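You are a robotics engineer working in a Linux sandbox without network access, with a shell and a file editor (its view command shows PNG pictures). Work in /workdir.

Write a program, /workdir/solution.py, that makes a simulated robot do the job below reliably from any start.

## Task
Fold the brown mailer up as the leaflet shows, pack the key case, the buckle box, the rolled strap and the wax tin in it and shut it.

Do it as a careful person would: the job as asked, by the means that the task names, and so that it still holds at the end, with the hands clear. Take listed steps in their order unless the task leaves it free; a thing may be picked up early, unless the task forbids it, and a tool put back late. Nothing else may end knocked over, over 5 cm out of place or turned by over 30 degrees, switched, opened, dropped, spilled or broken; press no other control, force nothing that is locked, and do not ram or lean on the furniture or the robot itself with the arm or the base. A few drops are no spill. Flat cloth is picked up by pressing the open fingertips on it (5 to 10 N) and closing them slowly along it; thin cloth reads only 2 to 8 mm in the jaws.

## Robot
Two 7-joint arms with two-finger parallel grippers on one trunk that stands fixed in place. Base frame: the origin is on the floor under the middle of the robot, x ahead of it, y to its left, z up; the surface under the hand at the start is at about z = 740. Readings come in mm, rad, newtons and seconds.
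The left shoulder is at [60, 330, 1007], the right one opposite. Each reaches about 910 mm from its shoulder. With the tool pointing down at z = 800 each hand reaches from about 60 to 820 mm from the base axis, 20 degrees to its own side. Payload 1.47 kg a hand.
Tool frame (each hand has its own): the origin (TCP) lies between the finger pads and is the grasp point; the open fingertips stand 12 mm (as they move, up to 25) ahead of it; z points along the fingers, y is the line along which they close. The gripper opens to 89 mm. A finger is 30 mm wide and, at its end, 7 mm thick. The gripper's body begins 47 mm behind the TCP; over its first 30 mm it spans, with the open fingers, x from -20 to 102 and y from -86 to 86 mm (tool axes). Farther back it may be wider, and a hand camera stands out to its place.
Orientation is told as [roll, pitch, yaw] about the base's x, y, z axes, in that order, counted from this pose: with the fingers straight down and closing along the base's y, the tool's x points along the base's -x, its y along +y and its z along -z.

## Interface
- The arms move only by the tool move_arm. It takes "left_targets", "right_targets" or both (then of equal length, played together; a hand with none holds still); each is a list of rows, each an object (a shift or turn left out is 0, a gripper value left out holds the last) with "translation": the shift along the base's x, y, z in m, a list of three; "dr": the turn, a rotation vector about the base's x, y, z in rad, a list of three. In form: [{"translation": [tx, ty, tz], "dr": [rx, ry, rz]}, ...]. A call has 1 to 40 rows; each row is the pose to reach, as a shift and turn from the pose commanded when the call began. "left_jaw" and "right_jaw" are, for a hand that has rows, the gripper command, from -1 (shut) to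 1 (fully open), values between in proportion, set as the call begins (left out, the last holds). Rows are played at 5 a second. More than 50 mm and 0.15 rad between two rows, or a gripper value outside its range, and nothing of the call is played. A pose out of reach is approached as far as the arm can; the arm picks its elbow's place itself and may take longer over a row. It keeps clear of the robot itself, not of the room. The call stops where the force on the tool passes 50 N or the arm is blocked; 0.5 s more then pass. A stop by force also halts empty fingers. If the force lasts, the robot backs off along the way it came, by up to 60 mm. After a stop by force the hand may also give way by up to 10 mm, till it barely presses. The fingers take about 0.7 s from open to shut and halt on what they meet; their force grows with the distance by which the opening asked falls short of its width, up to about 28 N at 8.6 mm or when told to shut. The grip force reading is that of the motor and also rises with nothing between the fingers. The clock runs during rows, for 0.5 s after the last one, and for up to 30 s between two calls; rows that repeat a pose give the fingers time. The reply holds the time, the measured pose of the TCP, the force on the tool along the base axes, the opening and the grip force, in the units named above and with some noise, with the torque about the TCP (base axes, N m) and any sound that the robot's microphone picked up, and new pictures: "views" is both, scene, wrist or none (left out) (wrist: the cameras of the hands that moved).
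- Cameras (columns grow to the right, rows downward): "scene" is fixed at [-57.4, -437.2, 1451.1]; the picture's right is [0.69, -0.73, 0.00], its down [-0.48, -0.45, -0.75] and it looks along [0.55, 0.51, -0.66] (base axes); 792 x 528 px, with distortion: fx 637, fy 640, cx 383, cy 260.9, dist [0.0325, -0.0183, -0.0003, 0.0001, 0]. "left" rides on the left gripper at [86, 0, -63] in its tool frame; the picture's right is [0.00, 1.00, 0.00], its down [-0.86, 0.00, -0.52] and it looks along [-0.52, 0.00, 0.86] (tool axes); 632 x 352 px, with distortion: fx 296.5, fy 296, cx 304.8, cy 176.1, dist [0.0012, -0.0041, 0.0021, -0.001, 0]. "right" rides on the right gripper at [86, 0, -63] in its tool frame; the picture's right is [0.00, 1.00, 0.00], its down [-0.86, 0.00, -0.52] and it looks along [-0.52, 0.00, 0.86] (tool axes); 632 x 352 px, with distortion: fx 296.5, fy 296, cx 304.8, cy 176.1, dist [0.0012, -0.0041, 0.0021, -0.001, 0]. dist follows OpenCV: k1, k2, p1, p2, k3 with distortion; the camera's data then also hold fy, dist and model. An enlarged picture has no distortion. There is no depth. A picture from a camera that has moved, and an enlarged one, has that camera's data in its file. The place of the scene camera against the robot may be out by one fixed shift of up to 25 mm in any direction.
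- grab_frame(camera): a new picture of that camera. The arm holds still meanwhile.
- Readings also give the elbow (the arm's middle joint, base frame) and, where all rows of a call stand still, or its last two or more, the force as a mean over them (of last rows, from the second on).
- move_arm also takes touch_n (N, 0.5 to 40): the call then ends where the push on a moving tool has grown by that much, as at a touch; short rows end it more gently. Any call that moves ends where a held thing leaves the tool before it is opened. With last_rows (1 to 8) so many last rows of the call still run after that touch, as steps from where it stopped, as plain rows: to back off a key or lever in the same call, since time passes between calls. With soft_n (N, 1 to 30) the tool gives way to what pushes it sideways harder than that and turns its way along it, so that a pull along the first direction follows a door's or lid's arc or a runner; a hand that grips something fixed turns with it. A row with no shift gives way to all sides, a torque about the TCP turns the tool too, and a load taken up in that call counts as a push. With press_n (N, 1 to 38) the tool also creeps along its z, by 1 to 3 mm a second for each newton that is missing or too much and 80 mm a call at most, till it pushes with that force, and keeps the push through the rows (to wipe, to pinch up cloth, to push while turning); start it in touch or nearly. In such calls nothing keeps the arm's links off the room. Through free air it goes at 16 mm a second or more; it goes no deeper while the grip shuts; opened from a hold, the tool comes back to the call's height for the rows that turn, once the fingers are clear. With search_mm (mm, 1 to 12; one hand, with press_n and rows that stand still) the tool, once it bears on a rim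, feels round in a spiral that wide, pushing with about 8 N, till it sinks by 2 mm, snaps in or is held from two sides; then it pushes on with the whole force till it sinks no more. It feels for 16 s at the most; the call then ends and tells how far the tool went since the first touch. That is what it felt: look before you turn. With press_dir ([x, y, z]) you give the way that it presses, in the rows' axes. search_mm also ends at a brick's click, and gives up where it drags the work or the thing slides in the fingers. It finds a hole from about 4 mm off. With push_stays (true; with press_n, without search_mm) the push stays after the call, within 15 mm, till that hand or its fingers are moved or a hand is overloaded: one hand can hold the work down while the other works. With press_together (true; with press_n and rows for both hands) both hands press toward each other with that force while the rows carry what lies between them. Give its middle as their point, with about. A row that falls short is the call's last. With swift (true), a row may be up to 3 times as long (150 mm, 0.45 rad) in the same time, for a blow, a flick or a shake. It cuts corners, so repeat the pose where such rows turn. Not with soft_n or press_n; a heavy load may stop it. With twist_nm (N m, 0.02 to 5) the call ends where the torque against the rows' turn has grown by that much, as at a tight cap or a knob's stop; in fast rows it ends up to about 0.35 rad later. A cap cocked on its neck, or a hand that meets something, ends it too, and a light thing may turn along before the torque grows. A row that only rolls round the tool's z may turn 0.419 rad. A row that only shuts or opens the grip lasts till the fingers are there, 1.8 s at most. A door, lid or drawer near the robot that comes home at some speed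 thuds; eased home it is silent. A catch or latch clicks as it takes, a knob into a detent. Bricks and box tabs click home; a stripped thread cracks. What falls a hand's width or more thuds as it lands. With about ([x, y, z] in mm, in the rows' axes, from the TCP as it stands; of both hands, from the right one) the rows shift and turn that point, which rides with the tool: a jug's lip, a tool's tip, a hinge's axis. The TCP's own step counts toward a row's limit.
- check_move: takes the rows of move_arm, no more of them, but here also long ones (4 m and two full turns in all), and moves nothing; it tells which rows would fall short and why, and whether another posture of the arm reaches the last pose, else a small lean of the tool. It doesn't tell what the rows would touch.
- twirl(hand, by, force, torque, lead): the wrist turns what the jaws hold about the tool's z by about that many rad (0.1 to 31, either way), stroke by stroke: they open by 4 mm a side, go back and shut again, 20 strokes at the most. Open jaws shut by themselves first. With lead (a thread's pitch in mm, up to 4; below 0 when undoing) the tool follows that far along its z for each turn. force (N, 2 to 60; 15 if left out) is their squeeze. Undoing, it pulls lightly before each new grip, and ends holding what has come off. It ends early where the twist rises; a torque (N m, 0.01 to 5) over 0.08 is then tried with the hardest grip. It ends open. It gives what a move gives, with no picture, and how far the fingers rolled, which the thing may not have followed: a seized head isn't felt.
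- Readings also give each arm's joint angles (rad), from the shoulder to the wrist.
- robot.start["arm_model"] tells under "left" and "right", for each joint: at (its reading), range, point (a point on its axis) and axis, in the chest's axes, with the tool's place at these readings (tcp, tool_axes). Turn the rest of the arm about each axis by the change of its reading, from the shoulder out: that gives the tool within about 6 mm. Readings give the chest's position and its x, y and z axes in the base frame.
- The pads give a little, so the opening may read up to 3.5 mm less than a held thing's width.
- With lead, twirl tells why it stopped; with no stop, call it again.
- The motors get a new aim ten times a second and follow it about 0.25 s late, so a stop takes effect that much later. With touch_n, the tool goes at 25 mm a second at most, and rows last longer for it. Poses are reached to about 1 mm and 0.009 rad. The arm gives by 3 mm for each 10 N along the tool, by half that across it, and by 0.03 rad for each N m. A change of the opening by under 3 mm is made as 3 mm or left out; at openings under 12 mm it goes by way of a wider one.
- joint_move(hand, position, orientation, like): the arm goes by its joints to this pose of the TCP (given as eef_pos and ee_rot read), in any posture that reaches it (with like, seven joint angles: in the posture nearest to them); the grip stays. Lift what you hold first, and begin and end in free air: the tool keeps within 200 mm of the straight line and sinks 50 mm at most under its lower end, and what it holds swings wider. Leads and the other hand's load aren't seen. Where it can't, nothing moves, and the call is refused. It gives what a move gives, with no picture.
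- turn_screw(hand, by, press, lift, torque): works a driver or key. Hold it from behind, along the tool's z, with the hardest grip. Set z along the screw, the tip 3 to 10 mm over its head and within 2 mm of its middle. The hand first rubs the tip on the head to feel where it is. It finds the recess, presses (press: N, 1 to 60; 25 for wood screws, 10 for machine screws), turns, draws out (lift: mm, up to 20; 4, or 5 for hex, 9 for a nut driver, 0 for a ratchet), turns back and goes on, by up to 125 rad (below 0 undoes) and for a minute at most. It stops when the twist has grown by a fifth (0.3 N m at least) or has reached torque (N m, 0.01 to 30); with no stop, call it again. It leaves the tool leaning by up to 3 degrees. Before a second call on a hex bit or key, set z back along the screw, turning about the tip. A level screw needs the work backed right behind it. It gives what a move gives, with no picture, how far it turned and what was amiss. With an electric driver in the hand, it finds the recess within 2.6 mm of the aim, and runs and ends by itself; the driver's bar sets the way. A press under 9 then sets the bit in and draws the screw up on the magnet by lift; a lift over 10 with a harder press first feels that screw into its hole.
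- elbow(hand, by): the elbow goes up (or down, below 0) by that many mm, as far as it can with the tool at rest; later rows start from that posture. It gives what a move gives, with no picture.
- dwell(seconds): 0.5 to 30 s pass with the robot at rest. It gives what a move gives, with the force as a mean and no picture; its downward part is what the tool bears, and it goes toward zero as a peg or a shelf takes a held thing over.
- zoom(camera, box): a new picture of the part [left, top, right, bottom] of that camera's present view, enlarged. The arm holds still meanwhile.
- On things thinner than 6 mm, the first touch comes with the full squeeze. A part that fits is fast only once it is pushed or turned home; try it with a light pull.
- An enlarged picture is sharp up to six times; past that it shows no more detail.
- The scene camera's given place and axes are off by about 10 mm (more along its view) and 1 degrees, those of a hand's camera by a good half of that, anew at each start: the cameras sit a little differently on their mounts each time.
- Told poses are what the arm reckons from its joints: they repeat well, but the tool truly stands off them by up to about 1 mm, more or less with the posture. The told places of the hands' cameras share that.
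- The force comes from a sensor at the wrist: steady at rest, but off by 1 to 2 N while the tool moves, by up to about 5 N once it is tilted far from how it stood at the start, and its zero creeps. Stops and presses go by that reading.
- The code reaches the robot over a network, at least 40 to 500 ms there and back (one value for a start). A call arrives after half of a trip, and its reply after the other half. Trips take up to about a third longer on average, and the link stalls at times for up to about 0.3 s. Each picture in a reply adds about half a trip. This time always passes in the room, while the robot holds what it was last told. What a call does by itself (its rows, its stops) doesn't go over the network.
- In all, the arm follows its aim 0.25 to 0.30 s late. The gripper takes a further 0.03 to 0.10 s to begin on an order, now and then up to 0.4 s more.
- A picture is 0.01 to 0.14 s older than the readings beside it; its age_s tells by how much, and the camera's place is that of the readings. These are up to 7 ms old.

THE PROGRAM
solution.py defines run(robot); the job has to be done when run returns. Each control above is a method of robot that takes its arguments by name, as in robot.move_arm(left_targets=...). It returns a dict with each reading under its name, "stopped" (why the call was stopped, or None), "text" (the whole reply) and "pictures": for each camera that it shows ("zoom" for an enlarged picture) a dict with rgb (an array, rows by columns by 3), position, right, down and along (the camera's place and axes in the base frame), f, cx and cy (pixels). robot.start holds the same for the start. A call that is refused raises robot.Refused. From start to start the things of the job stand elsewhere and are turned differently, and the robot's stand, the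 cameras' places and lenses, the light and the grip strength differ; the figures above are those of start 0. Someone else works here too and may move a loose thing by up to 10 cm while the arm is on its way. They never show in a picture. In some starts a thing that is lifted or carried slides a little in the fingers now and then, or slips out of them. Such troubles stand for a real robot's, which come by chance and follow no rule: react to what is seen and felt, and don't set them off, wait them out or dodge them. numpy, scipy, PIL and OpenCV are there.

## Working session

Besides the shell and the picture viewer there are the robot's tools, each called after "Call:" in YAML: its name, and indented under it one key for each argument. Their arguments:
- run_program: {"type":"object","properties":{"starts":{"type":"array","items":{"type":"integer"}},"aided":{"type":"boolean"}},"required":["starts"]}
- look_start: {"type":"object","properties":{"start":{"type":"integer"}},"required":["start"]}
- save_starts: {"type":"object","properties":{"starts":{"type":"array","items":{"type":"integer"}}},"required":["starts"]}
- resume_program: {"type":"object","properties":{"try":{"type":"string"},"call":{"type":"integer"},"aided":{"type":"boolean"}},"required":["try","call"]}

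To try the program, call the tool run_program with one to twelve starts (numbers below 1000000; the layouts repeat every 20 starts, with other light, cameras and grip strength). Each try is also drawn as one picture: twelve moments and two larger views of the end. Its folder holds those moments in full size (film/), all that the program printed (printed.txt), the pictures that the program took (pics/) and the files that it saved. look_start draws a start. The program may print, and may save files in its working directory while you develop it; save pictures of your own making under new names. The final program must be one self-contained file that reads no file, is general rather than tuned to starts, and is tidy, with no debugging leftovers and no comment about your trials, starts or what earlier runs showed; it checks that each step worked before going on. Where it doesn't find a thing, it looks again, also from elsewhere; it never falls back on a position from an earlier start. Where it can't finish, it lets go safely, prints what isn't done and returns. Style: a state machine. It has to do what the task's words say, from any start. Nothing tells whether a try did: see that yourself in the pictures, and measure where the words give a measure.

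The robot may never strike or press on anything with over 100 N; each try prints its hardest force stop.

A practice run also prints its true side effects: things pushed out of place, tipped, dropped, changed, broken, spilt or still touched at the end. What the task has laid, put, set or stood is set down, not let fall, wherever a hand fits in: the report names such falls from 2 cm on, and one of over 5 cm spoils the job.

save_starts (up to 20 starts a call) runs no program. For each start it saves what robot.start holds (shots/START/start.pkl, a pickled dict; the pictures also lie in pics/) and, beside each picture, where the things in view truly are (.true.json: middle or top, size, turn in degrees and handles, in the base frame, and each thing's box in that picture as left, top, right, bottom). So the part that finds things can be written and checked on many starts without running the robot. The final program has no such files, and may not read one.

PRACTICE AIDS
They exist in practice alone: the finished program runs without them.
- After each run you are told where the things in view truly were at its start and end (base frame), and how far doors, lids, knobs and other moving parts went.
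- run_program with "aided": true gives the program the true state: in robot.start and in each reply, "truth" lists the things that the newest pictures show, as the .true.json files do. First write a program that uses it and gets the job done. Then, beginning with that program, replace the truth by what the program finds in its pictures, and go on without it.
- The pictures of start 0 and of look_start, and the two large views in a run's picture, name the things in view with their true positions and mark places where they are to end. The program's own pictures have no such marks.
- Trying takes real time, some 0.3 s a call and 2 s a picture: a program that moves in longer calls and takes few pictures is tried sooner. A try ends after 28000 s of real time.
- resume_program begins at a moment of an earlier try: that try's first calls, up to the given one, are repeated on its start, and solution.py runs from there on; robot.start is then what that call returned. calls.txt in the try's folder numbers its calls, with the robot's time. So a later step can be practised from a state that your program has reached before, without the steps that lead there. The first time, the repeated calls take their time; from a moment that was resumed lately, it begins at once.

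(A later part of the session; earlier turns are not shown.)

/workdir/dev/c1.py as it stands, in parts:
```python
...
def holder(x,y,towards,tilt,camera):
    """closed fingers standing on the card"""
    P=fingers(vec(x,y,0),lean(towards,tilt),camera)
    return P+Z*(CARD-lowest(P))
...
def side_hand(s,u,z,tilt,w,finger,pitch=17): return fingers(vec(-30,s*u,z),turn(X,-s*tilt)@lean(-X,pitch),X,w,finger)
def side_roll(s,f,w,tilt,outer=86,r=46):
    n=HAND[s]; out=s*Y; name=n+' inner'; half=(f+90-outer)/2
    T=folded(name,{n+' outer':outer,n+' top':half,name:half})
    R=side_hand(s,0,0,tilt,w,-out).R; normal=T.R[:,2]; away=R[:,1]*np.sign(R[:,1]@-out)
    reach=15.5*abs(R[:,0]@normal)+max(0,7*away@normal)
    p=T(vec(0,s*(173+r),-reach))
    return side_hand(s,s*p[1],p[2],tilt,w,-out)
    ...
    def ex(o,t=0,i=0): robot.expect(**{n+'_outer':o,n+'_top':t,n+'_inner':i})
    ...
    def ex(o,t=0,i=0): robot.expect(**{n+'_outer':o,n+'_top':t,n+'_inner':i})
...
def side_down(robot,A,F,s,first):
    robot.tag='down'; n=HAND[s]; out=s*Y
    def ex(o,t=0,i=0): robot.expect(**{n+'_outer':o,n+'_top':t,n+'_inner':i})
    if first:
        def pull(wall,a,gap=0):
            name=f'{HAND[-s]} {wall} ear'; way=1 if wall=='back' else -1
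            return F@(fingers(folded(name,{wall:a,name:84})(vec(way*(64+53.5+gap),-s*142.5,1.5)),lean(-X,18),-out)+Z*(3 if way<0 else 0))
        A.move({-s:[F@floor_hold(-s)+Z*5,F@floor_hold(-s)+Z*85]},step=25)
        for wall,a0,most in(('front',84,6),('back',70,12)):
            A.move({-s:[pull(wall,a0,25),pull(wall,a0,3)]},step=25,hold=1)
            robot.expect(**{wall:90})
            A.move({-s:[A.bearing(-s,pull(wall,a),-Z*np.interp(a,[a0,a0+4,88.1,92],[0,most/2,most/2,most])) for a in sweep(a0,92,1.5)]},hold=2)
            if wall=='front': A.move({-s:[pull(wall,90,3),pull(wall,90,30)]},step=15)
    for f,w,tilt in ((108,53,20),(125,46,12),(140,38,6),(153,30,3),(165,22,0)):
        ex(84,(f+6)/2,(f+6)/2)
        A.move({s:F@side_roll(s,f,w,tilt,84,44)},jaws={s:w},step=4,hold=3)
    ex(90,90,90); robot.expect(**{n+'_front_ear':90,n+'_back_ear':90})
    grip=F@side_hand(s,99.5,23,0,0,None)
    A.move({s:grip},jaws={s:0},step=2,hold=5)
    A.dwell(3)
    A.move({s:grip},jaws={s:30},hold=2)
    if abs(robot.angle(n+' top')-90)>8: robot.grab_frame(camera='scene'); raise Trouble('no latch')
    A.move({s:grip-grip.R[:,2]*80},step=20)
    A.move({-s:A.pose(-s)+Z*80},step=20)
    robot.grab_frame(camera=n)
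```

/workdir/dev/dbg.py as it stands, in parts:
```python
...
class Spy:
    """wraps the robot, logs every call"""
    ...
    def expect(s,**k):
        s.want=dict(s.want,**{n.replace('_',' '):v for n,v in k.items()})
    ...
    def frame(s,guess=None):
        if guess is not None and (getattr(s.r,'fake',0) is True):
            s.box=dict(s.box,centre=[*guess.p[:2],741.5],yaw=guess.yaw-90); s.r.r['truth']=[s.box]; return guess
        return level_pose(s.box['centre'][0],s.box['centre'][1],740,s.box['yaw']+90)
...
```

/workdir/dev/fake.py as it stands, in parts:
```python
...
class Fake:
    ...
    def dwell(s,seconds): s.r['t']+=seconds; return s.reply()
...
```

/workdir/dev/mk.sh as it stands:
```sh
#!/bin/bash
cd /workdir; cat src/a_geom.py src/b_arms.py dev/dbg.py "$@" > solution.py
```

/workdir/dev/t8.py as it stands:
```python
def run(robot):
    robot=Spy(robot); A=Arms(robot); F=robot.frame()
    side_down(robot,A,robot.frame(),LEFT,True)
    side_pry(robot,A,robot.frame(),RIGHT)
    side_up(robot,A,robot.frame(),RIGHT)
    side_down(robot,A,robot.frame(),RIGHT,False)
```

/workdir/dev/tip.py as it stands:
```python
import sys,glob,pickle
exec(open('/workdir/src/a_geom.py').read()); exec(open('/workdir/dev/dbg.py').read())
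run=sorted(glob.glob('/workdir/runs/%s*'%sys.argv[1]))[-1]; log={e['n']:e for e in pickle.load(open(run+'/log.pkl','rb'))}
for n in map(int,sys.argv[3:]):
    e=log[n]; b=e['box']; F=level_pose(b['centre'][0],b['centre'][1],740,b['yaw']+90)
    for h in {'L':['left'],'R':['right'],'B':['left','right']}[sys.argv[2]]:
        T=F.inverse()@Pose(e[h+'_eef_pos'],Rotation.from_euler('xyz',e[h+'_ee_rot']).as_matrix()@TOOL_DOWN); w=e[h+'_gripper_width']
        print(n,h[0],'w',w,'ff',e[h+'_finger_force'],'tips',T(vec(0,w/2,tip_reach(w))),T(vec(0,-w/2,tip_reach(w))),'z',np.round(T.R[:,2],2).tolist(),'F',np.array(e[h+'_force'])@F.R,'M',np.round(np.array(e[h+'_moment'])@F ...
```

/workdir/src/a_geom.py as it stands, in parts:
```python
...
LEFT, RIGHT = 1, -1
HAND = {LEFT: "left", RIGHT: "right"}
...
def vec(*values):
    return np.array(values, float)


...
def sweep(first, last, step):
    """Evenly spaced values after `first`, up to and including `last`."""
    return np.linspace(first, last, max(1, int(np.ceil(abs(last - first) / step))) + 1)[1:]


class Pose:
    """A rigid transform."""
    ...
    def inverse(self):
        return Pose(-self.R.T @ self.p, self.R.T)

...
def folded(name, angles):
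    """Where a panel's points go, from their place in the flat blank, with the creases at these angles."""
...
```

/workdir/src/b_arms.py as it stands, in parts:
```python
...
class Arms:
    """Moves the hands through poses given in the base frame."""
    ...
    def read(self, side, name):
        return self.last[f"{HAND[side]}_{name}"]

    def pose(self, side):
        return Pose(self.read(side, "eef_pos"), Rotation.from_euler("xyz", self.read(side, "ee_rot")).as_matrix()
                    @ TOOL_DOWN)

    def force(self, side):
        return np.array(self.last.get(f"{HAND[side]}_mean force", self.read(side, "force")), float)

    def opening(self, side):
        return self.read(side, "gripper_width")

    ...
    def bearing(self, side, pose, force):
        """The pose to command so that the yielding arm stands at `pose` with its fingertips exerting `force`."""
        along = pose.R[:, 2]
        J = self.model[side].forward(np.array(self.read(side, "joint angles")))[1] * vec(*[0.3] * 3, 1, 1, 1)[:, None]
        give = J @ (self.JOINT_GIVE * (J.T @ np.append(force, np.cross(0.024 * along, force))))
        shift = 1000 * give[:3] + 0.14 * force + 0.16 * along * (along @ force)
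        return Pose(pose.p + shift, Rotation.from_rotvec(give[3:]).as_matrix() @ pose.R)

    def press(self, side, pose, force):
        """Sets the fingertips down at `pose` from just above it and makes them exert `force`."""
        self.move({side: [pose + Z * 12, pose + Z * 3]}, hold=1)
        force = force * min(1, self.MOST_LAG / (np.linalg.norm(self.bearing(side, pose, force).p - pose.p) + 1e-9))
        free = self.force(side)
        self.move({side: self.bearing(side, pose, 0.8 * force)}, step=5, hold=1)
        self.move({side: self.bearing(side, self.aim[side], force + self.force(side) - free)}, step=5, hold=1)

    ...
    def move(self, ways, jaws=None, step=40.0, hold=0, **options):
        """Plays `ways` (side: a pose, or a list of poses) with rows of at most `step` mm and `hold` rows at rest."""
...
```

```bash
cd /workdir; cat > dev/aim.py <<'E'
import sys,glob,pickle,numpy as np
run=sorted(glob.glob('/workdir/runs/%s*'%sys.argv[1]))[-1]; e={e['n']:e for e in pickle.load(open(run+'/log.pkl','rb'))}[int(sys.argv[2])]
print('AIM=',{h:(np.array(p).tolist(),np.array(R).tolist()) for h,(p,R) in e['cmd'].items()})
print('''def take_aim(robot,A):
    if getattr(robot.r,'fake',0) is True: return
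    for s,h in HAND.items(): A.aim[s]=robot.cmd[h]=Pose(AIM[h][0],np.array(AIM[h][1]))
''')
E
python3 dev/aim.py 042 90 > dev/aimnow.py; sed -i 's/F=robot.frame()$/take_aim(robot,A)/' dev/t8.py; sed -i 's/+Z\*(3 if way<0 else 0)/+Z*(4 if way<0 else 0)/' dev/c1.py; cat dev/aimnow.py | cut -c1-100;  dev/mk.sh dev/c1.py dev/aimnow.py dev/t8.py; NOC=1 python3 dev/fake.py 11 042 90 2>&1 | tail -3
```

```text
AIM= {'left': ([399.54017340389885, 290.16140003108393, 821.9218800849496], [[0.8643691298899231, 0.
def take_aim(robot,A):
    if getattr(robot.r,'fake',0) is True: return
    for s,h in HAND.items(): A.aim[s]=robot.cmd[h]=Pose(AIM[h][0],np.array(AIM[h][1]))

left min [-0.7, -0.8, -0.3, 2.4, 0.1, 0.0, -0.9] max [0.4, 0.2, 0.9, 3.0, 1.5, 0.9, 2.1]
right min [0.1, 0.1, -0.5, 1.6, -0.3, 0.2, -0.6] max [1.4, 0.7, 0.5, 2.2, 1.1, 1.0, 2.3]
t 443
```

Call:
resume_program:
  try: "042_start11"
  call: 119
  aided: true

```text
start 11: the program crashed; ended at 363 s after 15 calls; force stops 0; side effects: mailer right back ear is still touched; mailer left inner is still touched; picture: runs/043_start11/film.png
truly, at the start (base frame, mm): brown mailer middle [425.0, 232.0, 741.0], turned -107.0 degrees; key case middle [456.0, -230.0, 758.0], turned 82.0 degrees; brown mailer inside top [428.0, 231.0, 743.0], turned -107.0 degrees; buckle box middle [547.0, -245.0, 759.0], turned 82.0 degrees; rolled strap middle [560.0, -149.0, 759.0], turned 82.0 degrees; wax tin middle [470.0, -130.0, 758.0], turned 82.0 degrees; spares board middle [513.0, -195.0, 744.0], turned 82.0 degrees; brown mailer back wall middle [516.0, 203.0, 741.0], turned to -0.0 degrees (shut 90.0, open 0.0); brown mailer right outer wall middle [384.0, 103.0, 741.0], turned to 0.0 degrees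 (shut 90.0, open 0.0); brown mailer front wall middle [334.0, 261.0, 741.0], turned to 0.0 degrees (shut 90.0, open 0.0); brown mailer right back ear middle [476.0, 81.0, 741.0], turned to 0.0 degrees (shut 90.0, open 0.0); brown mailer right front ear middle [296.0, 138.0, 741.0], turned to -0.0 degrees (shut 90.0, open 0.0); brown mailer right wall top middle [374.0, 70.0, 741.0], turned to 0.0 degrees (shut 90.0, open 0.0); brown mailer left outer wall middle [465.0, 361.0, 741.0], turned to 0.0 degrees (shut 90.0, open 0.0); brown mailer right inner wall middle [363.0, 37.0, 741.0], turned to 0.0 degrees (shut 90.0, open 0.0); brown mailer left back ear middle [553.0, 326.0, 741.0], turned to 0.0 degrees (shut 90.0, open 0.0)
truly, at the end (base frame, mm): brown mailer middle [461.0, 210.0, 741.0], turned -72.0 degrees; brown mailer inside top [465.0, 212.0, 743.0], turned -72.0 degrees; buckle box middle [547.0, -245.0, 759.0], turned 82.0 degrees; rolled strap middle [560.0, -149.0, 759.0], turned 82.0 degrees; brown mailer left front ear middle [398.0, 295.0, 771.0], turned to 89.6 degrees (shut 90.0, open 0.0); brown mailer left outer wall middle [430.0, 309.0, 773.0], turned to 89.8 degrees (shut 90.0, open 0.0); brown mailer left wall top middle [431.0, 306.0, 806.0], turned to 58.5 degrees (shut 90.0, open 0.0); brown mailer right back ear middle [526.0, 122.0, 771.0], turned to 81.2 degrees (shut 90.0, open 0.0); brown mailer right front ear middle [460.0, 98.0, 771.0], turned to 77.7 degrees (shut 90.0, open 0.0); brown mailer right lid wing middle [556.0, 119.0, 868.0], turned to 0.0 degrees (shut 90.0, open 0.0); brown mailer left back ear middle [464.0, 316.0, 771.0], turned to 89.6 degrees (shut 90.0, open 0.0); brown mailer right outer wall middle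 [503.0, 82.0, 742.0], turned to 0.3 degrees (shut 90.0, open 0.0); brown mailer right wall top middle [513.0, 49.0, 742.0], turned to -0.3 degrees (shut 90.0, open 0.0); brown mailer front wall middle [401.0, 191.0, 773.0], turned to 90.7 degrees (shut 90.0, open 0.0); brown mailer back wall middle [522.0, 230.0, 773.0], turned to 91.4 degrees (shut 90.0, open 0.0); brown mailer lid middle [520.0, 229.0, 867.0], turned to -1.0 degrees (shut 90.0, open 0.0)
truly, parts that move: brown mailer back wall turns from 90 (shut) to 0 (open) degrees: -0 at the start, -0 to 91.5 on the way, 91.4 at the end; brown mailer right outer wall turns from 90 (shut) to 0 (open) degrees: 0 at the start, 0 to 0.5 on the way, 0.3 at the end; brown mailer front wall turns from 90 (shut) to 0 (open) degrees: 0 at the start, 0 to 152.4 on the way, 90.7 at the end; brown mailer right back ear turns from 90 (shut) to 0 (open) degrees: 0 at the start, -1.2 to 140.6 on the way, 81.2 at the end; brown mailer right front ear turns from 90 (shut) to 0 (open) degrees: -0 at the start, -43.9 to 137.8 on the way, 77.7 at the end; brown mailer right wall top turns from 90 (shut) to 0 (open) degrees: 0 at the start, -0.5 to 0 on the way, -0.3 at the end; brown mailer left outer wall turns from 90 (shut) to 0 (open) degrees: 0 at the start, -0.2 to 90.9 on the way, 89.8 at the end; brown mailer right inner wall turns from 90 (shut) to 0 (open) degrees: 0 at the start, 0 to 0.5 on the way, 0.3 at the end
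0 t334  L[-1 0 3]w60 R[-0 -0 25]w0 (460,211,-0) 18/0 LT=44 LI=36 LFE=96 LO=91 RFE=80 RBE=81 front=84 LBE=98 back=71
1 t336 down L[-1 -0 2]w60 R[-0 0 -0]w0 (461,211,-0) 18/0 LFE=93
2 t338 down L[-1 0 2]w60 R[-1 0 0]w0 (461,210,-0) 18/0 LFE=90
3 t340 down L[-0 0 2]w60 R[2 0 5]w0 (461,210,-0) 18/0 RFE=78 front=92
4 t342 down L[-1 -0 1]w60 R[-0 0 0]w0 (461,210,-0) 18/0 
5 t343 down L[-1 -0 2]w60 R[-0 0 -0]w0 (461,210,-0) 18/0 
6 t347 down L[-0 -0 1]w60 R[-0 -0 13]w0 (461,210,-0) 18/0 LBE=90 back=92 LW=-3
7 t349 down L[1 -1 2]w54 R[-1 -0 13]w0 (461,210,-0) 18/0 LT=55 LI=53
8 t351 down L[0 -1 2]w46 R[-2 0 13]w0 (461,210,-0) 18/0 LT=61 LI=68
9 t352 down L[0 -1 1]w38 R[-2 -0 13]w0 (461,210,-0) 18/0 LI=82
10 t354 down L[-0 -2 0]w30 R[-2 -0 13]w0 (461,210,-0) 18/0 LI=97
11 t356 down L[-0 -2 1]w22 R[-2 -0 13]w0 (461,210,-0) 18/0 LI=109
12 t357 down L[-0 0 1]w9 R[-2 -0 13]w0 (461,210,-0) 18/0 LI=117
14 t363 down L[-1 -1 0]w30 R[-2 -0 13]w0 (461,210,-0) 18/0 LT=58 LI=107
Traceback (most recent call last):
  File "solution.py", line 552, in run
    side_down(robot,A,robot.frame(),LEFT,True)
    ~~~~~~~~~^^^^^^^^^^^^^^^^^^^^^^^^^^^^^^^^^
  File "solution.py", line 541, in side_down
    if abs(robot.angle(n+' top')-90)>8: robot.grab_frame(camera='scene'); raise Trouble('no latch')
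                                                                          ^^^^^^^^^^^^^^^^^^^^^^^^^
<run_path>.Trouble: no latch
```

```bash
cd /workdir; python3 - <<'E'
import pickle
L=pickle.load(open('/workdir/runs/043_start11/log.pkl','rb'))
for e in L:
    a=e['ang']; print(e['n'],round(e['t']),[a.get(k) for k in('front','back','left front ear','left back ear','left outer','left top','left inner')],e['left_gripper_width'],e['left_finger_force'])
E
ls runs/043_start11 runs/043_start11/pics; python3 - <<'E'
import json,glob
for f in sorted(glob.glob('/workdir/shots/11/pics/*.true.json')):
    for t in json.load(open(f))['things']:
        if 'left' in t['name'] and 'wall' in t['name'] or 'inside' in t['name']: print(t)
    break
E
```

```text
0 334 [83.5, 70.8, 96.1, 98.0, 90.9, 43.5, 36.1] 60.5 1.0
1 336 [83.5, 70.9, 93.0, 97.4, 90.7, 43.5, 37.0] 60.5 0.9
2 338 [83.5, 71.0, 90.1, 96.9, 90.4, 43.8, 36.9] 60.5 1.1
3 340 [92.1, 71.0, 89.9, 96.9, 90.4, 43.8, 36.9] 60.5 1.0
4 342 [90.7, 71.1, 90.0, 96.8, 90.4, 43.9, 36.9] 60.5 0.9
5 343 [90.7, 71.1, 89.9, 96.8, 90.4, 43.9, 36.8] 60.5 0.9
6 347 [90.7, 91.5, 89.7, 89.7, 90.2, 44.5, 36.3] 60.5 0.9
7 349 [90.7, 91.5, 89.5, 89.5, 88.9, 55.4, 53.3] 53.6 0.8
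8 351 [90.7, 91.4, 89.5, 89.5, 88.6, 60.7, 67.8] 45.9 0.5
9 352 [90.7, 91.4, 89.5, 89.5, 88.9, 61.7, 82.4] 38.1 0.6
10 354 [90.7, 91.4, 89.5, 89.6, 89.0, 62.2, 96.9] 30.4 0.8
11 356 [90.7, 91.4, 89.6, 89.6, 89.5, 62.1, 108.7] 21.7 1.1
12 357 [90.7, 91.4, 89.8, 89.8, 90.3, 62.8, 117.0] 9.3 24.4
13 361 [90.7, 91.4, 89.8, 89.8, 90.3, 62.7, 117.0] 9.3 24.3
14 363 [90.7, 91.4, 89.6, 89.6, 89.8, 58.5, 107.4] 30.4 0.8
runs/043_start11:
calls.txt
film
film.png
log.pkl
p015_scene.pkl
pics
printed.txt
solution.py

runs/043_start11/pics:
173_scene.json
173_scene.png
{'name': 'brown mailer inside', 'top': [428.0, 231.0, 743.0], 'size': [162.0, 101.0], 'yaw': -107.0}
{'name': 'brown mailer left outer wall', 'centre': [465.0, 361.0, 741.0], 'moves': 'turns', 'axis': [0.95, -0.3, 0.0], 'pivot': [456.0, 331.0, 741.0], 'now': 0.0, 'shut_open': [90.0, 0.0], 'box': [383, 60, 478, 165]}
```

View /workdir/runs/043_start11/film.png

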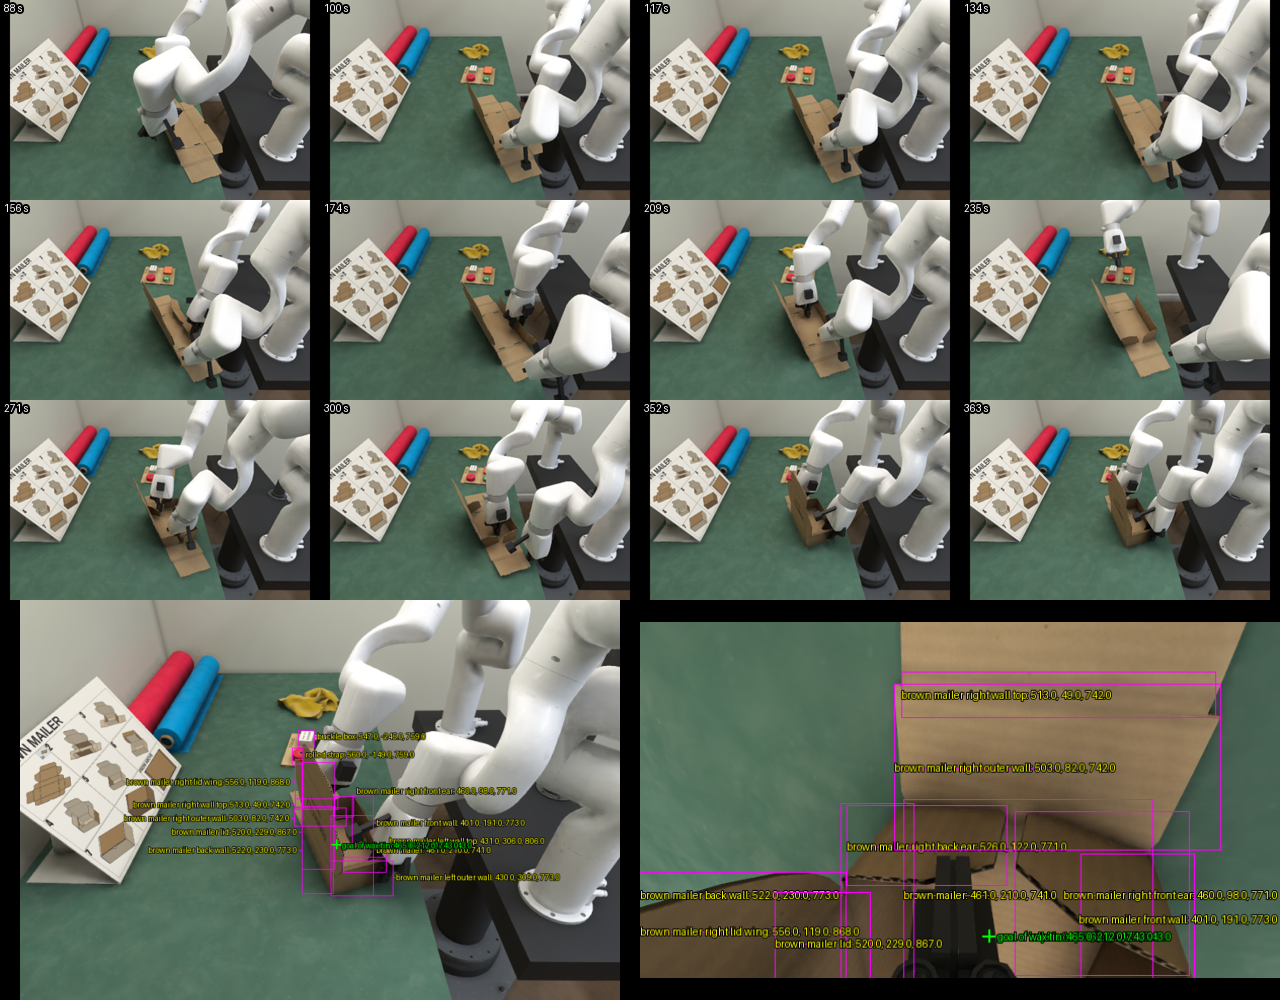

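```bash
cd /workdir; python3 dev/tip.py 043 R 3 6 12; python3 - <<'E'
exec(open('/workdir/src/a_geom.py').read())
np.set_printoptions(precision=1,suppress=True)
for wall,way,a,g in(('front',-1,92.1,78),('back',1,91.5,81),('back',1,87,81)):
    name=f'right {wall} ear'; print(wall,folded(name,{wall:a,name:g})(vec(way*(64+53.5),-142.5,1.5)))
E
python3 - <<'E'
s=open('/workdir/dev/c1.py').read()
a=s.index("        for wall,a0,most in"); b=s.index("    ex(90,90,90)")
s=s[:a]+'''        for wall,a0,most in(('front',84,3),('back',70,6)):
            A.move({-s:[pull(wall,a0,25),pull(wall,a0,3)]},step=25,hold=1)
            robot.expect(**{wall:88})
            A.move({-s:[A.bearing(-s,pull(wall,a),-Z*np.interp(a,[a0,a0+4],[0,most])) for a in sweep(a0,87.5,1.5)]},hold=3)
            err=(pull(wall,87.5).p-A.pose(-s).p)[2]; print('err',err,A.force(-s))
            A.move({-s:A.aim[-s]+Z*np.clip(err,-4,4)},hold=3)
            if wall=='front': A.move({-s:[pull(wall,88,3),pull(wall,88,30)]},step=15)
    for f,w,tilt in ((108,53,20),(125,46,12),(140,38,6),(153,30,3),(165,22,0)):
        ex(84,(f+6)/2,(f+6)/2)
        A.move({s:F@side_roll(s,f,w,tilt,84,44)},jaws={s:w},step=4,hold=3)
        if f==153 and first: A.move({-s:A.aim[-s]-Z*5},step=2,hold=1)
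'''+s[b:]
open('/workdir/dev/c1.py','w').write(s)
E
dev/mk.sh dev/c1.py dev/aimnow.py dev/t8.py; NOC=1 python3 dev/fake.py 11 042 90 2>&1 | tail -3
```

```text
3 r w 0.0 ff 20.9 tips [ -19.9 -104.2   57.2] [ -19.9 -104.2   57.2] z [0.31, -0.0, -0.95] F [1.4 0.2 5. ] M [-0.07, -0.1, -0.01]
6 r w 0.0 ff 20.7 tips [  18.8 -103.2   53.7] [  18.8 -103.2   53.7] z [0.31, -0.0, -0.95] F [-0.3 -0.1 12.7] M [-0.03, -0.18, 0.0]
12 r w 0.0 ff 20.2 tips [  18.5 -103.2   53.3] [  18.5 -103.2   53.3] z [0.31, -0.01, -0.95] F [-1.8 -0.1 13.2] M [-0.06, -0.14, -0.01]
front [ -20.5 -108.8   53.4]
back [  20.6 -106.6   53.9]
back [  24.9 -106.6   57.1]
left min [-0.7, -0.8, -0.3, 2.4, 0.1, 0.0, -0.9] max [0.4, 0.2, 0.9, 3.0, 1.5, 0.9, 2.1]
right min [0.1, 0.1, -0.5, 1.6, -0.3, 0.2, -0.6] max [1.4, 0.7, 0.5, 2.2, 1.1, 1.0, 2.3]
t 447
```

Call:
resume_program:
  try: "042_start11"
  call: 119
  aided: true

```text
start 11: the program crashed; ended at 396 s after 34 calls; force stops 4, the hardest at 51 N; side effects: mailer lid is still touched; mailer left dust is still touched; mailer left side is still touched; mailer left inner is still touched; picture: runs/044_start11/film.png
truly, at the start (base frame, mm): brown mailer middle [425.0, 232.0, 741.0], turned -107.0 degrees; key case middle [456.0, -230.0, 758.0], turned 82.0 degrees; brown mailer inside top [428.0, 231.0, 743.0], turned -107.0 degrees; buckle box middle [547.0, -245.0, 759.0], turned 82.0 degrees; rolled strap middle [560.0, -149.0, 759.0], turned 82.0 degrees; wax tin middle [470.0, -130.0, 758.0], turned 82.0 degrees; spares board middle [513.0, -195.0, 744.0], turned 82.0 degrees; brown mailer back wall middle [516.0, 203.0, 741.0], turned to -0.0 degrees (shut 90.0, open 0.0); brown mailer right outer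 wall middle [384.0, 103.0, 741.0], turned to 0.0 degrees (shut 90.0, open 0.0); brown mailer front wall middle [334.0, 261.0, 741.0], turned to 0.0 degrees (shut 90.0, open 0.0); brown mailer right back ear middle [476.0, 81.0, 741.0], turned to 0.0 degrees (shut 90.0, open 0.0); brown mailer right front ear middle [296.0, 138.0, 741.0], turned to -0.0 degrees (shut 90.0, open 0.0); brown mailer right wall top middle [374.0, 70.0, 741.0], turned to 0.0 degrees (shut 90.0, open 0.0); brown mailer left outer wall middle [465.0, 361.0, 741.0], turned to 0.0 degrees (shut 90.0, open 0.0); brown mailer right inner wall middle [363.0, 37.0, 741.0], turned to 0.0 degrees (shut 90.0, open 0.0); brown mailer left back ear middle [553.0, 326.0, 741.0], turned to 0.0 degrees (shut 90.0, open 0.0)
truly, at the end (base frame, mm): brown mailer middle [551.0, 243.0, 744.0], turned 19.0 degrees; buckle box middle [547.0, -245.0, 759.0], turned 82.0 degrees; rolled strap middle [560.0, -149.0, 759.0], turned 82.0 degrees; wax tin middle [470.0, -130.0, 758.0], turned 82.0 degrees; brown mailer left front ear middle [468.0, 175.0, 773.0], turned to 89.6 degrees (shut 90.0, open 0.0); brown mailer left wall top middle [455.0, 209.0, 805.0], turned to 80.3 degrees (shut 90.0, open 0.0); brown mailer left inner wall middle [459.0, 211.0, 775.0], turned to 100.1 degrees (shut 90.0, open 0.0); brown mailer left outer wall middle [452.0, 209.0, 773.0], turned to 89.7 degrees (shut 90.0, open 0.0); brown mailer front wall middle [572.0, 180.0, 775.0], turned to 86.4 degrees (shut 90.0, open 0.0); brown mailer left lid wing middle [411.0, 282.0, 866.0], turned to -0.5 degrees (shut 90.0, open 0.0); brown mailer back wall middle [528.0, 306.0, 776.0], turned to 84.0 degrees (shut 90.0, open 0.0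); brown mailer lid middle [521.0, 320.0, 868.0], turned to -5.0 degrees (shut 90.0, open 0.0); brown mailer right front ear middle [663.0, 242.0, 779.0], turned to 77.5 degrees (shut 90.0, open 0.0); spares board middle [513.0, -195.0, 744.0], turned 82.0 degrees; brown mailer right back ear middle [641.0, 318.0, 780.0], turned to 67.3 degrees (shut 90.0, open 0.0); brown mailer tuck flap middle [513.0, 335.0, 957.0], turned to -0.0 degrees (shut 90.0, open 0.0)
truly, parts that move: brown mailer back wall turns from 90 (shut) to 0 (open) degrees: -0 at the start, -0 to 91.3 on the way, 84 at the end; brown mailer right outer wall turns from 90 (shut) to 0 (open) degrees: 0 at the start, 0 to 10.5 on the way, 10.5 at the end; brown mailer front wall turns from 90 (shut) to 0 (open) degrees: 0 at the start, 0 to 87.3 on the way, 86.4 at the end; brown mailer right back ear turns from 90 (shut) to 0 (open) degrees: 0 at the start, 0 to 81.6 on the way, 67.3 at the end; brown mailer right front ear turns from 90 (shut) to 0 (open) degrees: -0 at the start, -0 to 79.5 on the way, 77.5 at the end; brown mailer right wall top turns from 90 (shut) to 0 (open) degrees: 0 at the start, 0 to 0 on the way, 0 at the end; brown mailer left outer wall turns from 90 (shut) to 0 (open) degrees: 0 at the start, 0 to 90.9 on the way, 89.7 at the end; brown mailer right inner wall turns from 90 (shut) to 0 (open) degrees: 0 at the start, 0 to 1.1 on the way, 1.1 at the end
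t356 down L[-1 -2 1]w30 R[-1 0 3]w0 (462,213,-0) 18/0 LT=98 LI=56 RBE=76
13 t358 down L[-1 -2 1]w30 R[-2 -1 8]w0 (462,214,-0) 18/0 
14 t359 down L[-2 -4 8]w24 R[-1 -0 8]w0 (463,215,-0) 18/0 LI=63
15 t360 down L[-4 2 7]w23 R[-0 0 1]w0 (464,214,-0) 18/0 LT=94 LI=68 STOP stopped in row 2 (right hand): the force on the tool passed its limit at 50 N (the readings are from after the
16 t364 down L[-2 1 4]w22 R[-1 -0 1]w0 (464,214,-0) 18/0 LI=70
17 t365 down L[-1 -1 0]w30 R[-0 0 1]w0 (462,219,-0) 18/0 LT=96 LI=63 RBE=76
18 t366 down L[-1 0 -2]w31 R[-1 -0 1]w0 (447,231,28) 22/13 LT=77 LI=54 LO=86 RBE=68 RO=10
19 t368 down L[-1 -0 -1]w31 R[0 0 -0]w0 (445,224,26) 19/10 LT=74 LI=50 LO=84
21 t370 pry L[-1 -1 -1]w12 R[-0 0 -0]w0 (377,393,56) 16/24 LT=78 LI=92 LO=89 front=86 back=85
23 t376 pry L[-1 1 -0]w12 R[0 0 -0]w0 (427,467,62) 102/51 
24 t379 pry L[-0 1 0]w11 R[1 1 -4]w0 (543,244,0) 109/0 LT=74 LI=98 STOP stopped in row 13 (left hand): the force on the tool passed its limit at 50 N (the readings are from after the
25 t380 pry L[-1 1 -0]w11 R[0 -0 -0]w0 (551,242,0) 109/0 LT=70 LI=105 STOP stopped in row 3 (left hand): the force on the tool passed its limit at 51 N (the readings are from after the 
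26 t382 pry L[0 1 0]w10 R[0 -0 -0]w0 (552,243,0) 109/0 LI=109 lid=-4 STOP stopped in row 10 (left hand): the force on the tool passed its limit at 50 N (the readings are from after the
27 t384 pry L[-1 -1 30]w10 R[0 0 0]w0 (552,243,4) 109/2 LT=72 LI=108
28 t387 pry L[-1 -1 29]w10 R[0 0 0]w0 (552,243,4) 109/2 LT=79 LI=102
29 t389 pry L[-1 -1 29]w10 R[0 0 0]w0 (551,243,2) 109/2 LT=80 heard: click, click
miss 5.8 [-0. -0. -0.]
miss 5.8 [0.  0.1 0.2]
miss 5.8 [ 0. -0. -0.]
miss 5.9 [-0.1  0.1  0. ]
 a 3 grip 0.0 lift 0.1 extra 20.0
Traceback (most recent call last):
  File "solution.py", line 556, in run
    side_pry(robot,A,robot.frame(),RIGHT)
    ~~~~~~~~^^^^^^^^^^^^^^^^^^^^^^^^^^^^^
  File "solution.py", line 506, in side_pry
    pry(robot,A,s,rim,lambda a:F.R@X,lambda a:F.R@vec(0,-s*sin(a),cos(a)),5.8,1.7,42,0.9)
    ~~~^^^^^^^^^^^^^^^^^^^^^^^^^^^^^^^^^^^^^^^^^^^^^^^^^^^^^^^^^^^^^^^^^^^^^^^^^^^^^^^^^^
  File "solution.py", line 381, in pry
    if felt(at)<1.2: raise Trouble('no lift')
                     ^^^^^^^^^^^^^^^^^^^^^^^^
<run_path>.Trouble: no lift
```

```bash
cd /workdir; head -20 runs/044_start11/printed.txt | cut -c1-150;  python3 - <<'E'
import pickle
L=pickle.load(open('/workdir/runs/044_start11/log.pkl','rb'))
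for e in L[:18]+L[27:31]:
    a=e['ang']; print(e['n'],round(e['t']),[a.get(k) for k in('front','back','left front ear','left back ear','left outer','left top','left inner')],e['left_gripper_width'],e['left_finger_force'])
E
python3 dev/tip.py 044 B 11 12 13 14 15; python3 dev/view.py run=044 s=3 at=0,80,50 views=front,side 12 14
```

```text
0 t334  L[-1 0 3]w60 R[-0 -0 25]w0 (460,211,-0) 18/0 LT=44 LI=36 LFE=96 LO=91 RFE=80 RBE=81 front=84 LBE=98 back=71
1 t336 down L[-1 -0 2]w60 R[-0 0 -0]w0 (461,211,-0) 18/0 LFE=93
2 t338 down L[-1 0 2]w60 R[-1 0 0]w0 (461,210,-0) 18/0 LFE=90
3 t340 down L[-1 0 2]w60 R[1 0 3]w0 (461,210,-0) 18/0 front=87
err 0.18873867687875645 [0.5 0.5 3. ]
4 t341 down L[-1 0 2]w60 R[1 0 3]w0 (461,210,-0) 18/0 
5 t342 down L[-0 0 1]w60 R[-0 0 0]w0 (461,210,-0) 18/0 
7 t348 down L[-0 -1 1]w60 R[-3 0 6]w0 (461,210,-0) 18/0 LBE=90 back=91
err 1.488738676878711 [-3.1 -0.7  5.8]
8 t350 down L[-0 -1 1]w60 R[-2 0 4]w0 (461,210,-0) 18/0 
9 t351 down L[0 -0 1]w54 R[-2 0 4]w0 (461,210,-0) 18/0 LT=70 LI=38 LO=87
10 t353 down L[0 -2 1]w46 R[-1 0 4]w0 (462,210,-0) 18/0 LT=85 LI=42
11 t355 down L[0 -1 1]w38 R[-1 0 3]w0 (462,211,-0) 18/0 LT=90 LI=52 LO=88
12 t356 down L[-1 -2 1]w30 R[-1 0 3]w0 (462,213,-0) 18/0 LT=98 LI=56 RBE=76
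13 t358 down L[-1 -2 1]w30 R[-2 -1 8]w0 (462,214,-0) 18/0 
14 t359 down L[-2 -4 8]w24 R[-1 -0 8]w0 (463,215,-0) 18/0 LI=63
15 t360 down L[-4 2 7]w23 R[-0 0 1]w0 (464,214,-0) 18/0 LT=94 LI=68 STOP stopped in row 2 (right hand): the force on the tool passed its limit at 50 N
16 t364 down L[-2 1 4]w22 R[-1 -0 1]w0 (464,214,-0) 18/0 LI=70
17 t365 down L[-1 -1 0]w30 R[-0 0 1]w0 (462,219,-0) 18/0 LT=96 LI=63 RBE=76
18 t366 down L[-1 0 -2]w31 R[-1 -0 1]w0 (447,231,28) 22/13 LT=77 LI=54 LO=86 RBE=68 RO=10
0 334 [83.5, 70.8, 96.1, 98.0, 90.9, 43.5, 36.1] 60.5 1.0
1 336 [83.5, 70.9, 93.0, 97.4, 90.7, 43.5, 37.0] 60.5 0.9
2 338 [83.5, 70.9, 90.1, 96.9, 90.4, 43.8, 36.9] 60.5 1.1
3 340 [87.3, 70.9, 90.0, 96.8, 90.4, 43.8, 37.0] 60.5 1.0
4 341 [87.3, 70.9, 90.0, 96.8, 90.4, 43.8, 37.0] 60.5 0.6
5 342 [87.3, 71.1, 90.0, 96.8, 90.4, 43.9, 36.9] 60.5 0.7
6 344 [87.3, 71.1, 90.0, 96.8, 90.4, 43.9, 36.9] 60.5 0.5
7 348 [87.3, 90.8, 89.9, 89.9, 90.3, 44.6, 36.1] 60.5 1.1
8 350 [87.3, 90.7, 89.9, 89.9, 90.3, 44.6, 36.1] 60.5 0.8
9 351 [87.3, 90.8, 89.3, 89.5, 87.1, 70.3, 38.1] 53.6 0.8
10 353 [87.3, 91.3, 89.2, 89.4, 86.5, 84.7, 42.4] 45.9 1.1
11 355 [87.3, 91.2, 89.4, 89.5, 88.2, 90.1, 52.0] 38.4 0.7
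12 356 [87.3, 91.2, 89.5, 89.5, 88.9, 97.9, 55.9] 30.4 1.0
13 358 [87.3, 91.2, 89.5, 89.5, 88.9, 97.9, 55.5] 30.4 0.2
14 359 [87.3, 91.2, 89.5, 89.6, 89.1, 97.9, 63.1] 23.6 3.9
15 360 [87.3, 90.6, 89.5, 89.5, 89.1, 94.2, 68.1] 22.9 20.8
16 364 [87.3, 90.4, 89.5, 89.5, 89.1, 93.0, 69.8] 22.3 19.8
17 365 [87.3, 90.8, 89.5, 89.5, 89.0, 95.6, 62.8] 30.4 0.7
28 387 [85.6, 83.7, 89.6, 89.6, 89.7, 78.6, 101.7] 9.6 25.4
29 389 [85.7, 83.9, 89.5, 89.5, 89.7, 80.2, 100.2] 9.6 24.7
30 390 [86.0, 83.9, 89.6, 89.5, 89.7, 80.2, 100.1] 9.6 24.9
31 392 [86.2, 83.9, 89.6, 89.5, 89.7, 80.2, 100.1] 9.6 24.4
11 l w 38.4 ff 0.7 tips [-31.3  71.4  36.4] [-31.3 109.6  32.2] z [0.3, -0.11, -0.95] F [ 0.3 -1.4  0.8] M [-0.06, -0.1, 0.03]
11 r w 0.0 ff 19.9 tips [  20.8 -104.7   55. ] [  20.8 -104.7   55. ] z [0.3, -0.0, -0.95] F [-0.8  0.2  3.2] M [-0.04, -0.07, -0.01]
12 l w 30.4 ff 1.0 tips [-31.9  78.2  29.2] [-32.  108.6  27.6] z [0.3, -0.05, -0.95] F [-1.1 -1.8  0.5] M [-0.02, -0.16, 0.03]
12 r w 0.0 ff 20.0 tips [  20.  -106.7   54.6] [  20.  -106.7   54.6] z [0.3, -0.0, -0.95] F [-0.7  0.1  2.9] M [-0.03, -0.06, 0.0]
13 l w 30.4 ff 0.2 tips [-32.2  77.3  29.4] [-32.3 107.6  27.8] z [0.3, -0.05, -0.95] F [-0.6 -1.6  0.7] M [-0.03, -0.19, 0.03]
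13 r w 0.0 ff 21.1 tips [  19.9 -106.5   53.9] [  19.9 -106.5   53.9] z [0.31, -0.0, -0.95] F [-2.4 -0.7  8.5] M [-0.06, -0.06, -0.03]
14 l w 23.6 ff 3.9 tips [-32.2  81.6  26.4] [-32.2 105.2  26.3] z [0.3, -0.0, -0.96] F [-2.5 -3.8  8.1] M [-0.14, -0.04, 0.08]
14 r w 0.0 ff 20.2 tips [  18.8 -106.8   53.8] [  18.8 -106.8   53.8] z [0.31, 0.0, -0.95] F [-1.5  0.1  8. ] M [-0.03, -0.1, -0.01]
15 l w 22.9 ff 20.8 tips [-31.8  83.4  26.7] [-31.8 106.3  26.3] z [0.29, -0.01, -0.96] F [-3.9  2.1  6.7] M [-0.27, -0.16, -0.11]
15 r w 0.0 ff 20.7 tips [  17.6 -105.5   54.3] [  17.6 -105.5   54.3] z [0.31, -0.0, -0.95] F [-0.4  0.1  1.3] M [-0.04, -0.03, -0.02]
12 down {'left top': 97.9, 'left inner': 55.9, 'left front ear': 89.5, 'left outer': 88.9, 'right front ear': 77.7, 'right back ear': 76.5, 'front': 87.3, 'left back ear': 89.5, 'back': 91.2, 'left wing': 1.2}
   L tip [-32.   93.4  28.4] [(-1.1, 'plate1', 'left inner'), (3.5, 'plate-1', 'left outer')]
   R tip [  20.  -106.7   54.6] [(-1.6, 'plate-1', 'right back ear'), (-0.2, 'plate1', 'right back ear')]
   gap (np.float64(83.6), 'knuck1', 'blackbox')
14 down {'left top': 97.9, 'left inner': 63.1, 'left front ear': 89.5, 'left outer': 89.1, 'right front ear': 77.7, 'right back ear': 77.4, 'front': 87.3, 'left back ear': 89.6, 'back': 91.2, 'left wing': 1.2}
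   L tip [-32.2  93.4  26.3] [(-1.1, 'plate1', 'left inner'), (-0.1, 'plate-1', 'left outer'), (-0.1, 'plate-1', 'left top'), (2.0, 'inlink-1', 'left outer'), (2.0, 'inlink-1', 'left top'), (3.3, 'plate-1', 'left front ear'), (3.8, 'inlink1', 'front')]
   R tip [  18.8 -106.8   53.8] [(-1.8, 'plate-1', 'right back ear'), (-0.4, 'plate1', 'right back ear')]
   gap (np.float64(85.6), 'knuck1', 'blackbox')
```

View /workdir/pics/v.png

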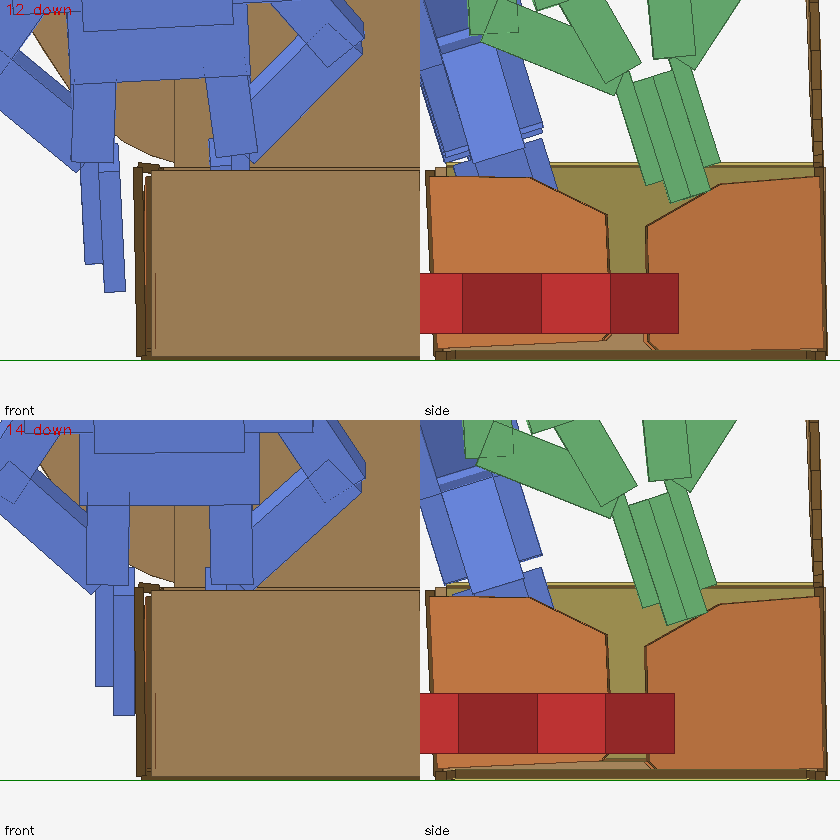

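```bash
cd /workdir; python3 dev/aim.py 044 10 > dev/aimnow.py; cat > dev/t9.py <<'E'
def run(robot):
    robot=Spy(robot); A=Arms(robot); take_aim(robot,A); F=robot.frame(); s=LEFT
    def show(): print('   ',[robot.ang.get(k) for k in('front','back','left outer','left top','left inner')],A.opening(s),A.read(s,'finger_force'),(F.inverse()@A.pose(s))(vec(0,0,25)))
    hold=holder(-3,-s*20,-s*Y,22,-s*Y)
    A.move({-s:[A.aim[-s]+Z*8,A.aim[-s]+Z*45,F@hold+Z*80,F@hold+Z*14]},step=20); show()
    A.press(-s,F@hold,-Z*28); show()
    for f,w,tilt in ((140,38,6),(150,32,0)):
        A.move({s:F@side_roll(s,f,w,tilt,88,46)},jaws={s:w},step=4,hold=3); show()
    for w,u,z in ((27,92,25),(20,94.5,26),(14,96,27),(0,98,28),(0,99.5,32),(0,99.5,36)):
        A.move({s:F@side_hand(s,u,z,0,0,None)},jaws={s:w},step=2,hold=6); show()
    A.dwell(3); show()
    A.move({s:F@side_hand(s,99.5,26,0,0,None)},step=2,hold=2); show()
    A.move({s:A.aim[s]},jaws={s:16},hold=4); show()
    A.move({s:A.aim[s]},jaws={s:36},hold=4); show()
E
dev/mk.sh dev/c1.py dev/aimnow.py dev/t9.py; python3 dev/fake.py 11 044 10 2>&1 | grep -v "^    "| tail
```

```text
5  L.rib/l inner 0@3
6  L.rib/l inner -3@1; L.inlink/l outer 1@1; L.inlink/l top 1@1; L.rib/l outer 3@1; L.rib/l top 3@1
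7  L.inlink/l top -2@2; L.inlink/l outer -1@2; L.rib/l outer 2@1; L.rib/l top 2@1
8  L.rib/l inner -4@1
9  L.rib/l inner -4@1; L.inlink/l top -0@1; L.inlink/l outer 0@1
10  L.rib/l outer -4@1; L.rib/l top -4@1; L.inlink/l inner 1@1; L.link/l outer 1@1; L.link/l top 1@1; L.rib/l front ear 2@1
11  L.rib/l outer -3@1; L.rib/l top -3@1; L.inlink/l top 2@1; L.inlink/l outer 3@1; L.inlink/l inner 3@1
12  L.rib/l outer -2@1; L.rib/l top -2@1
14  L.inlink/l top -0@5; L.inlink/l outer -0@5; L.inlink/l inner 1@5; L.link/l outer 2@5; L.link/l top 2@5
15  L.rib/l inner -3@1; L.inlink/l outer 1@1; L.inlink/l top 1@1
```

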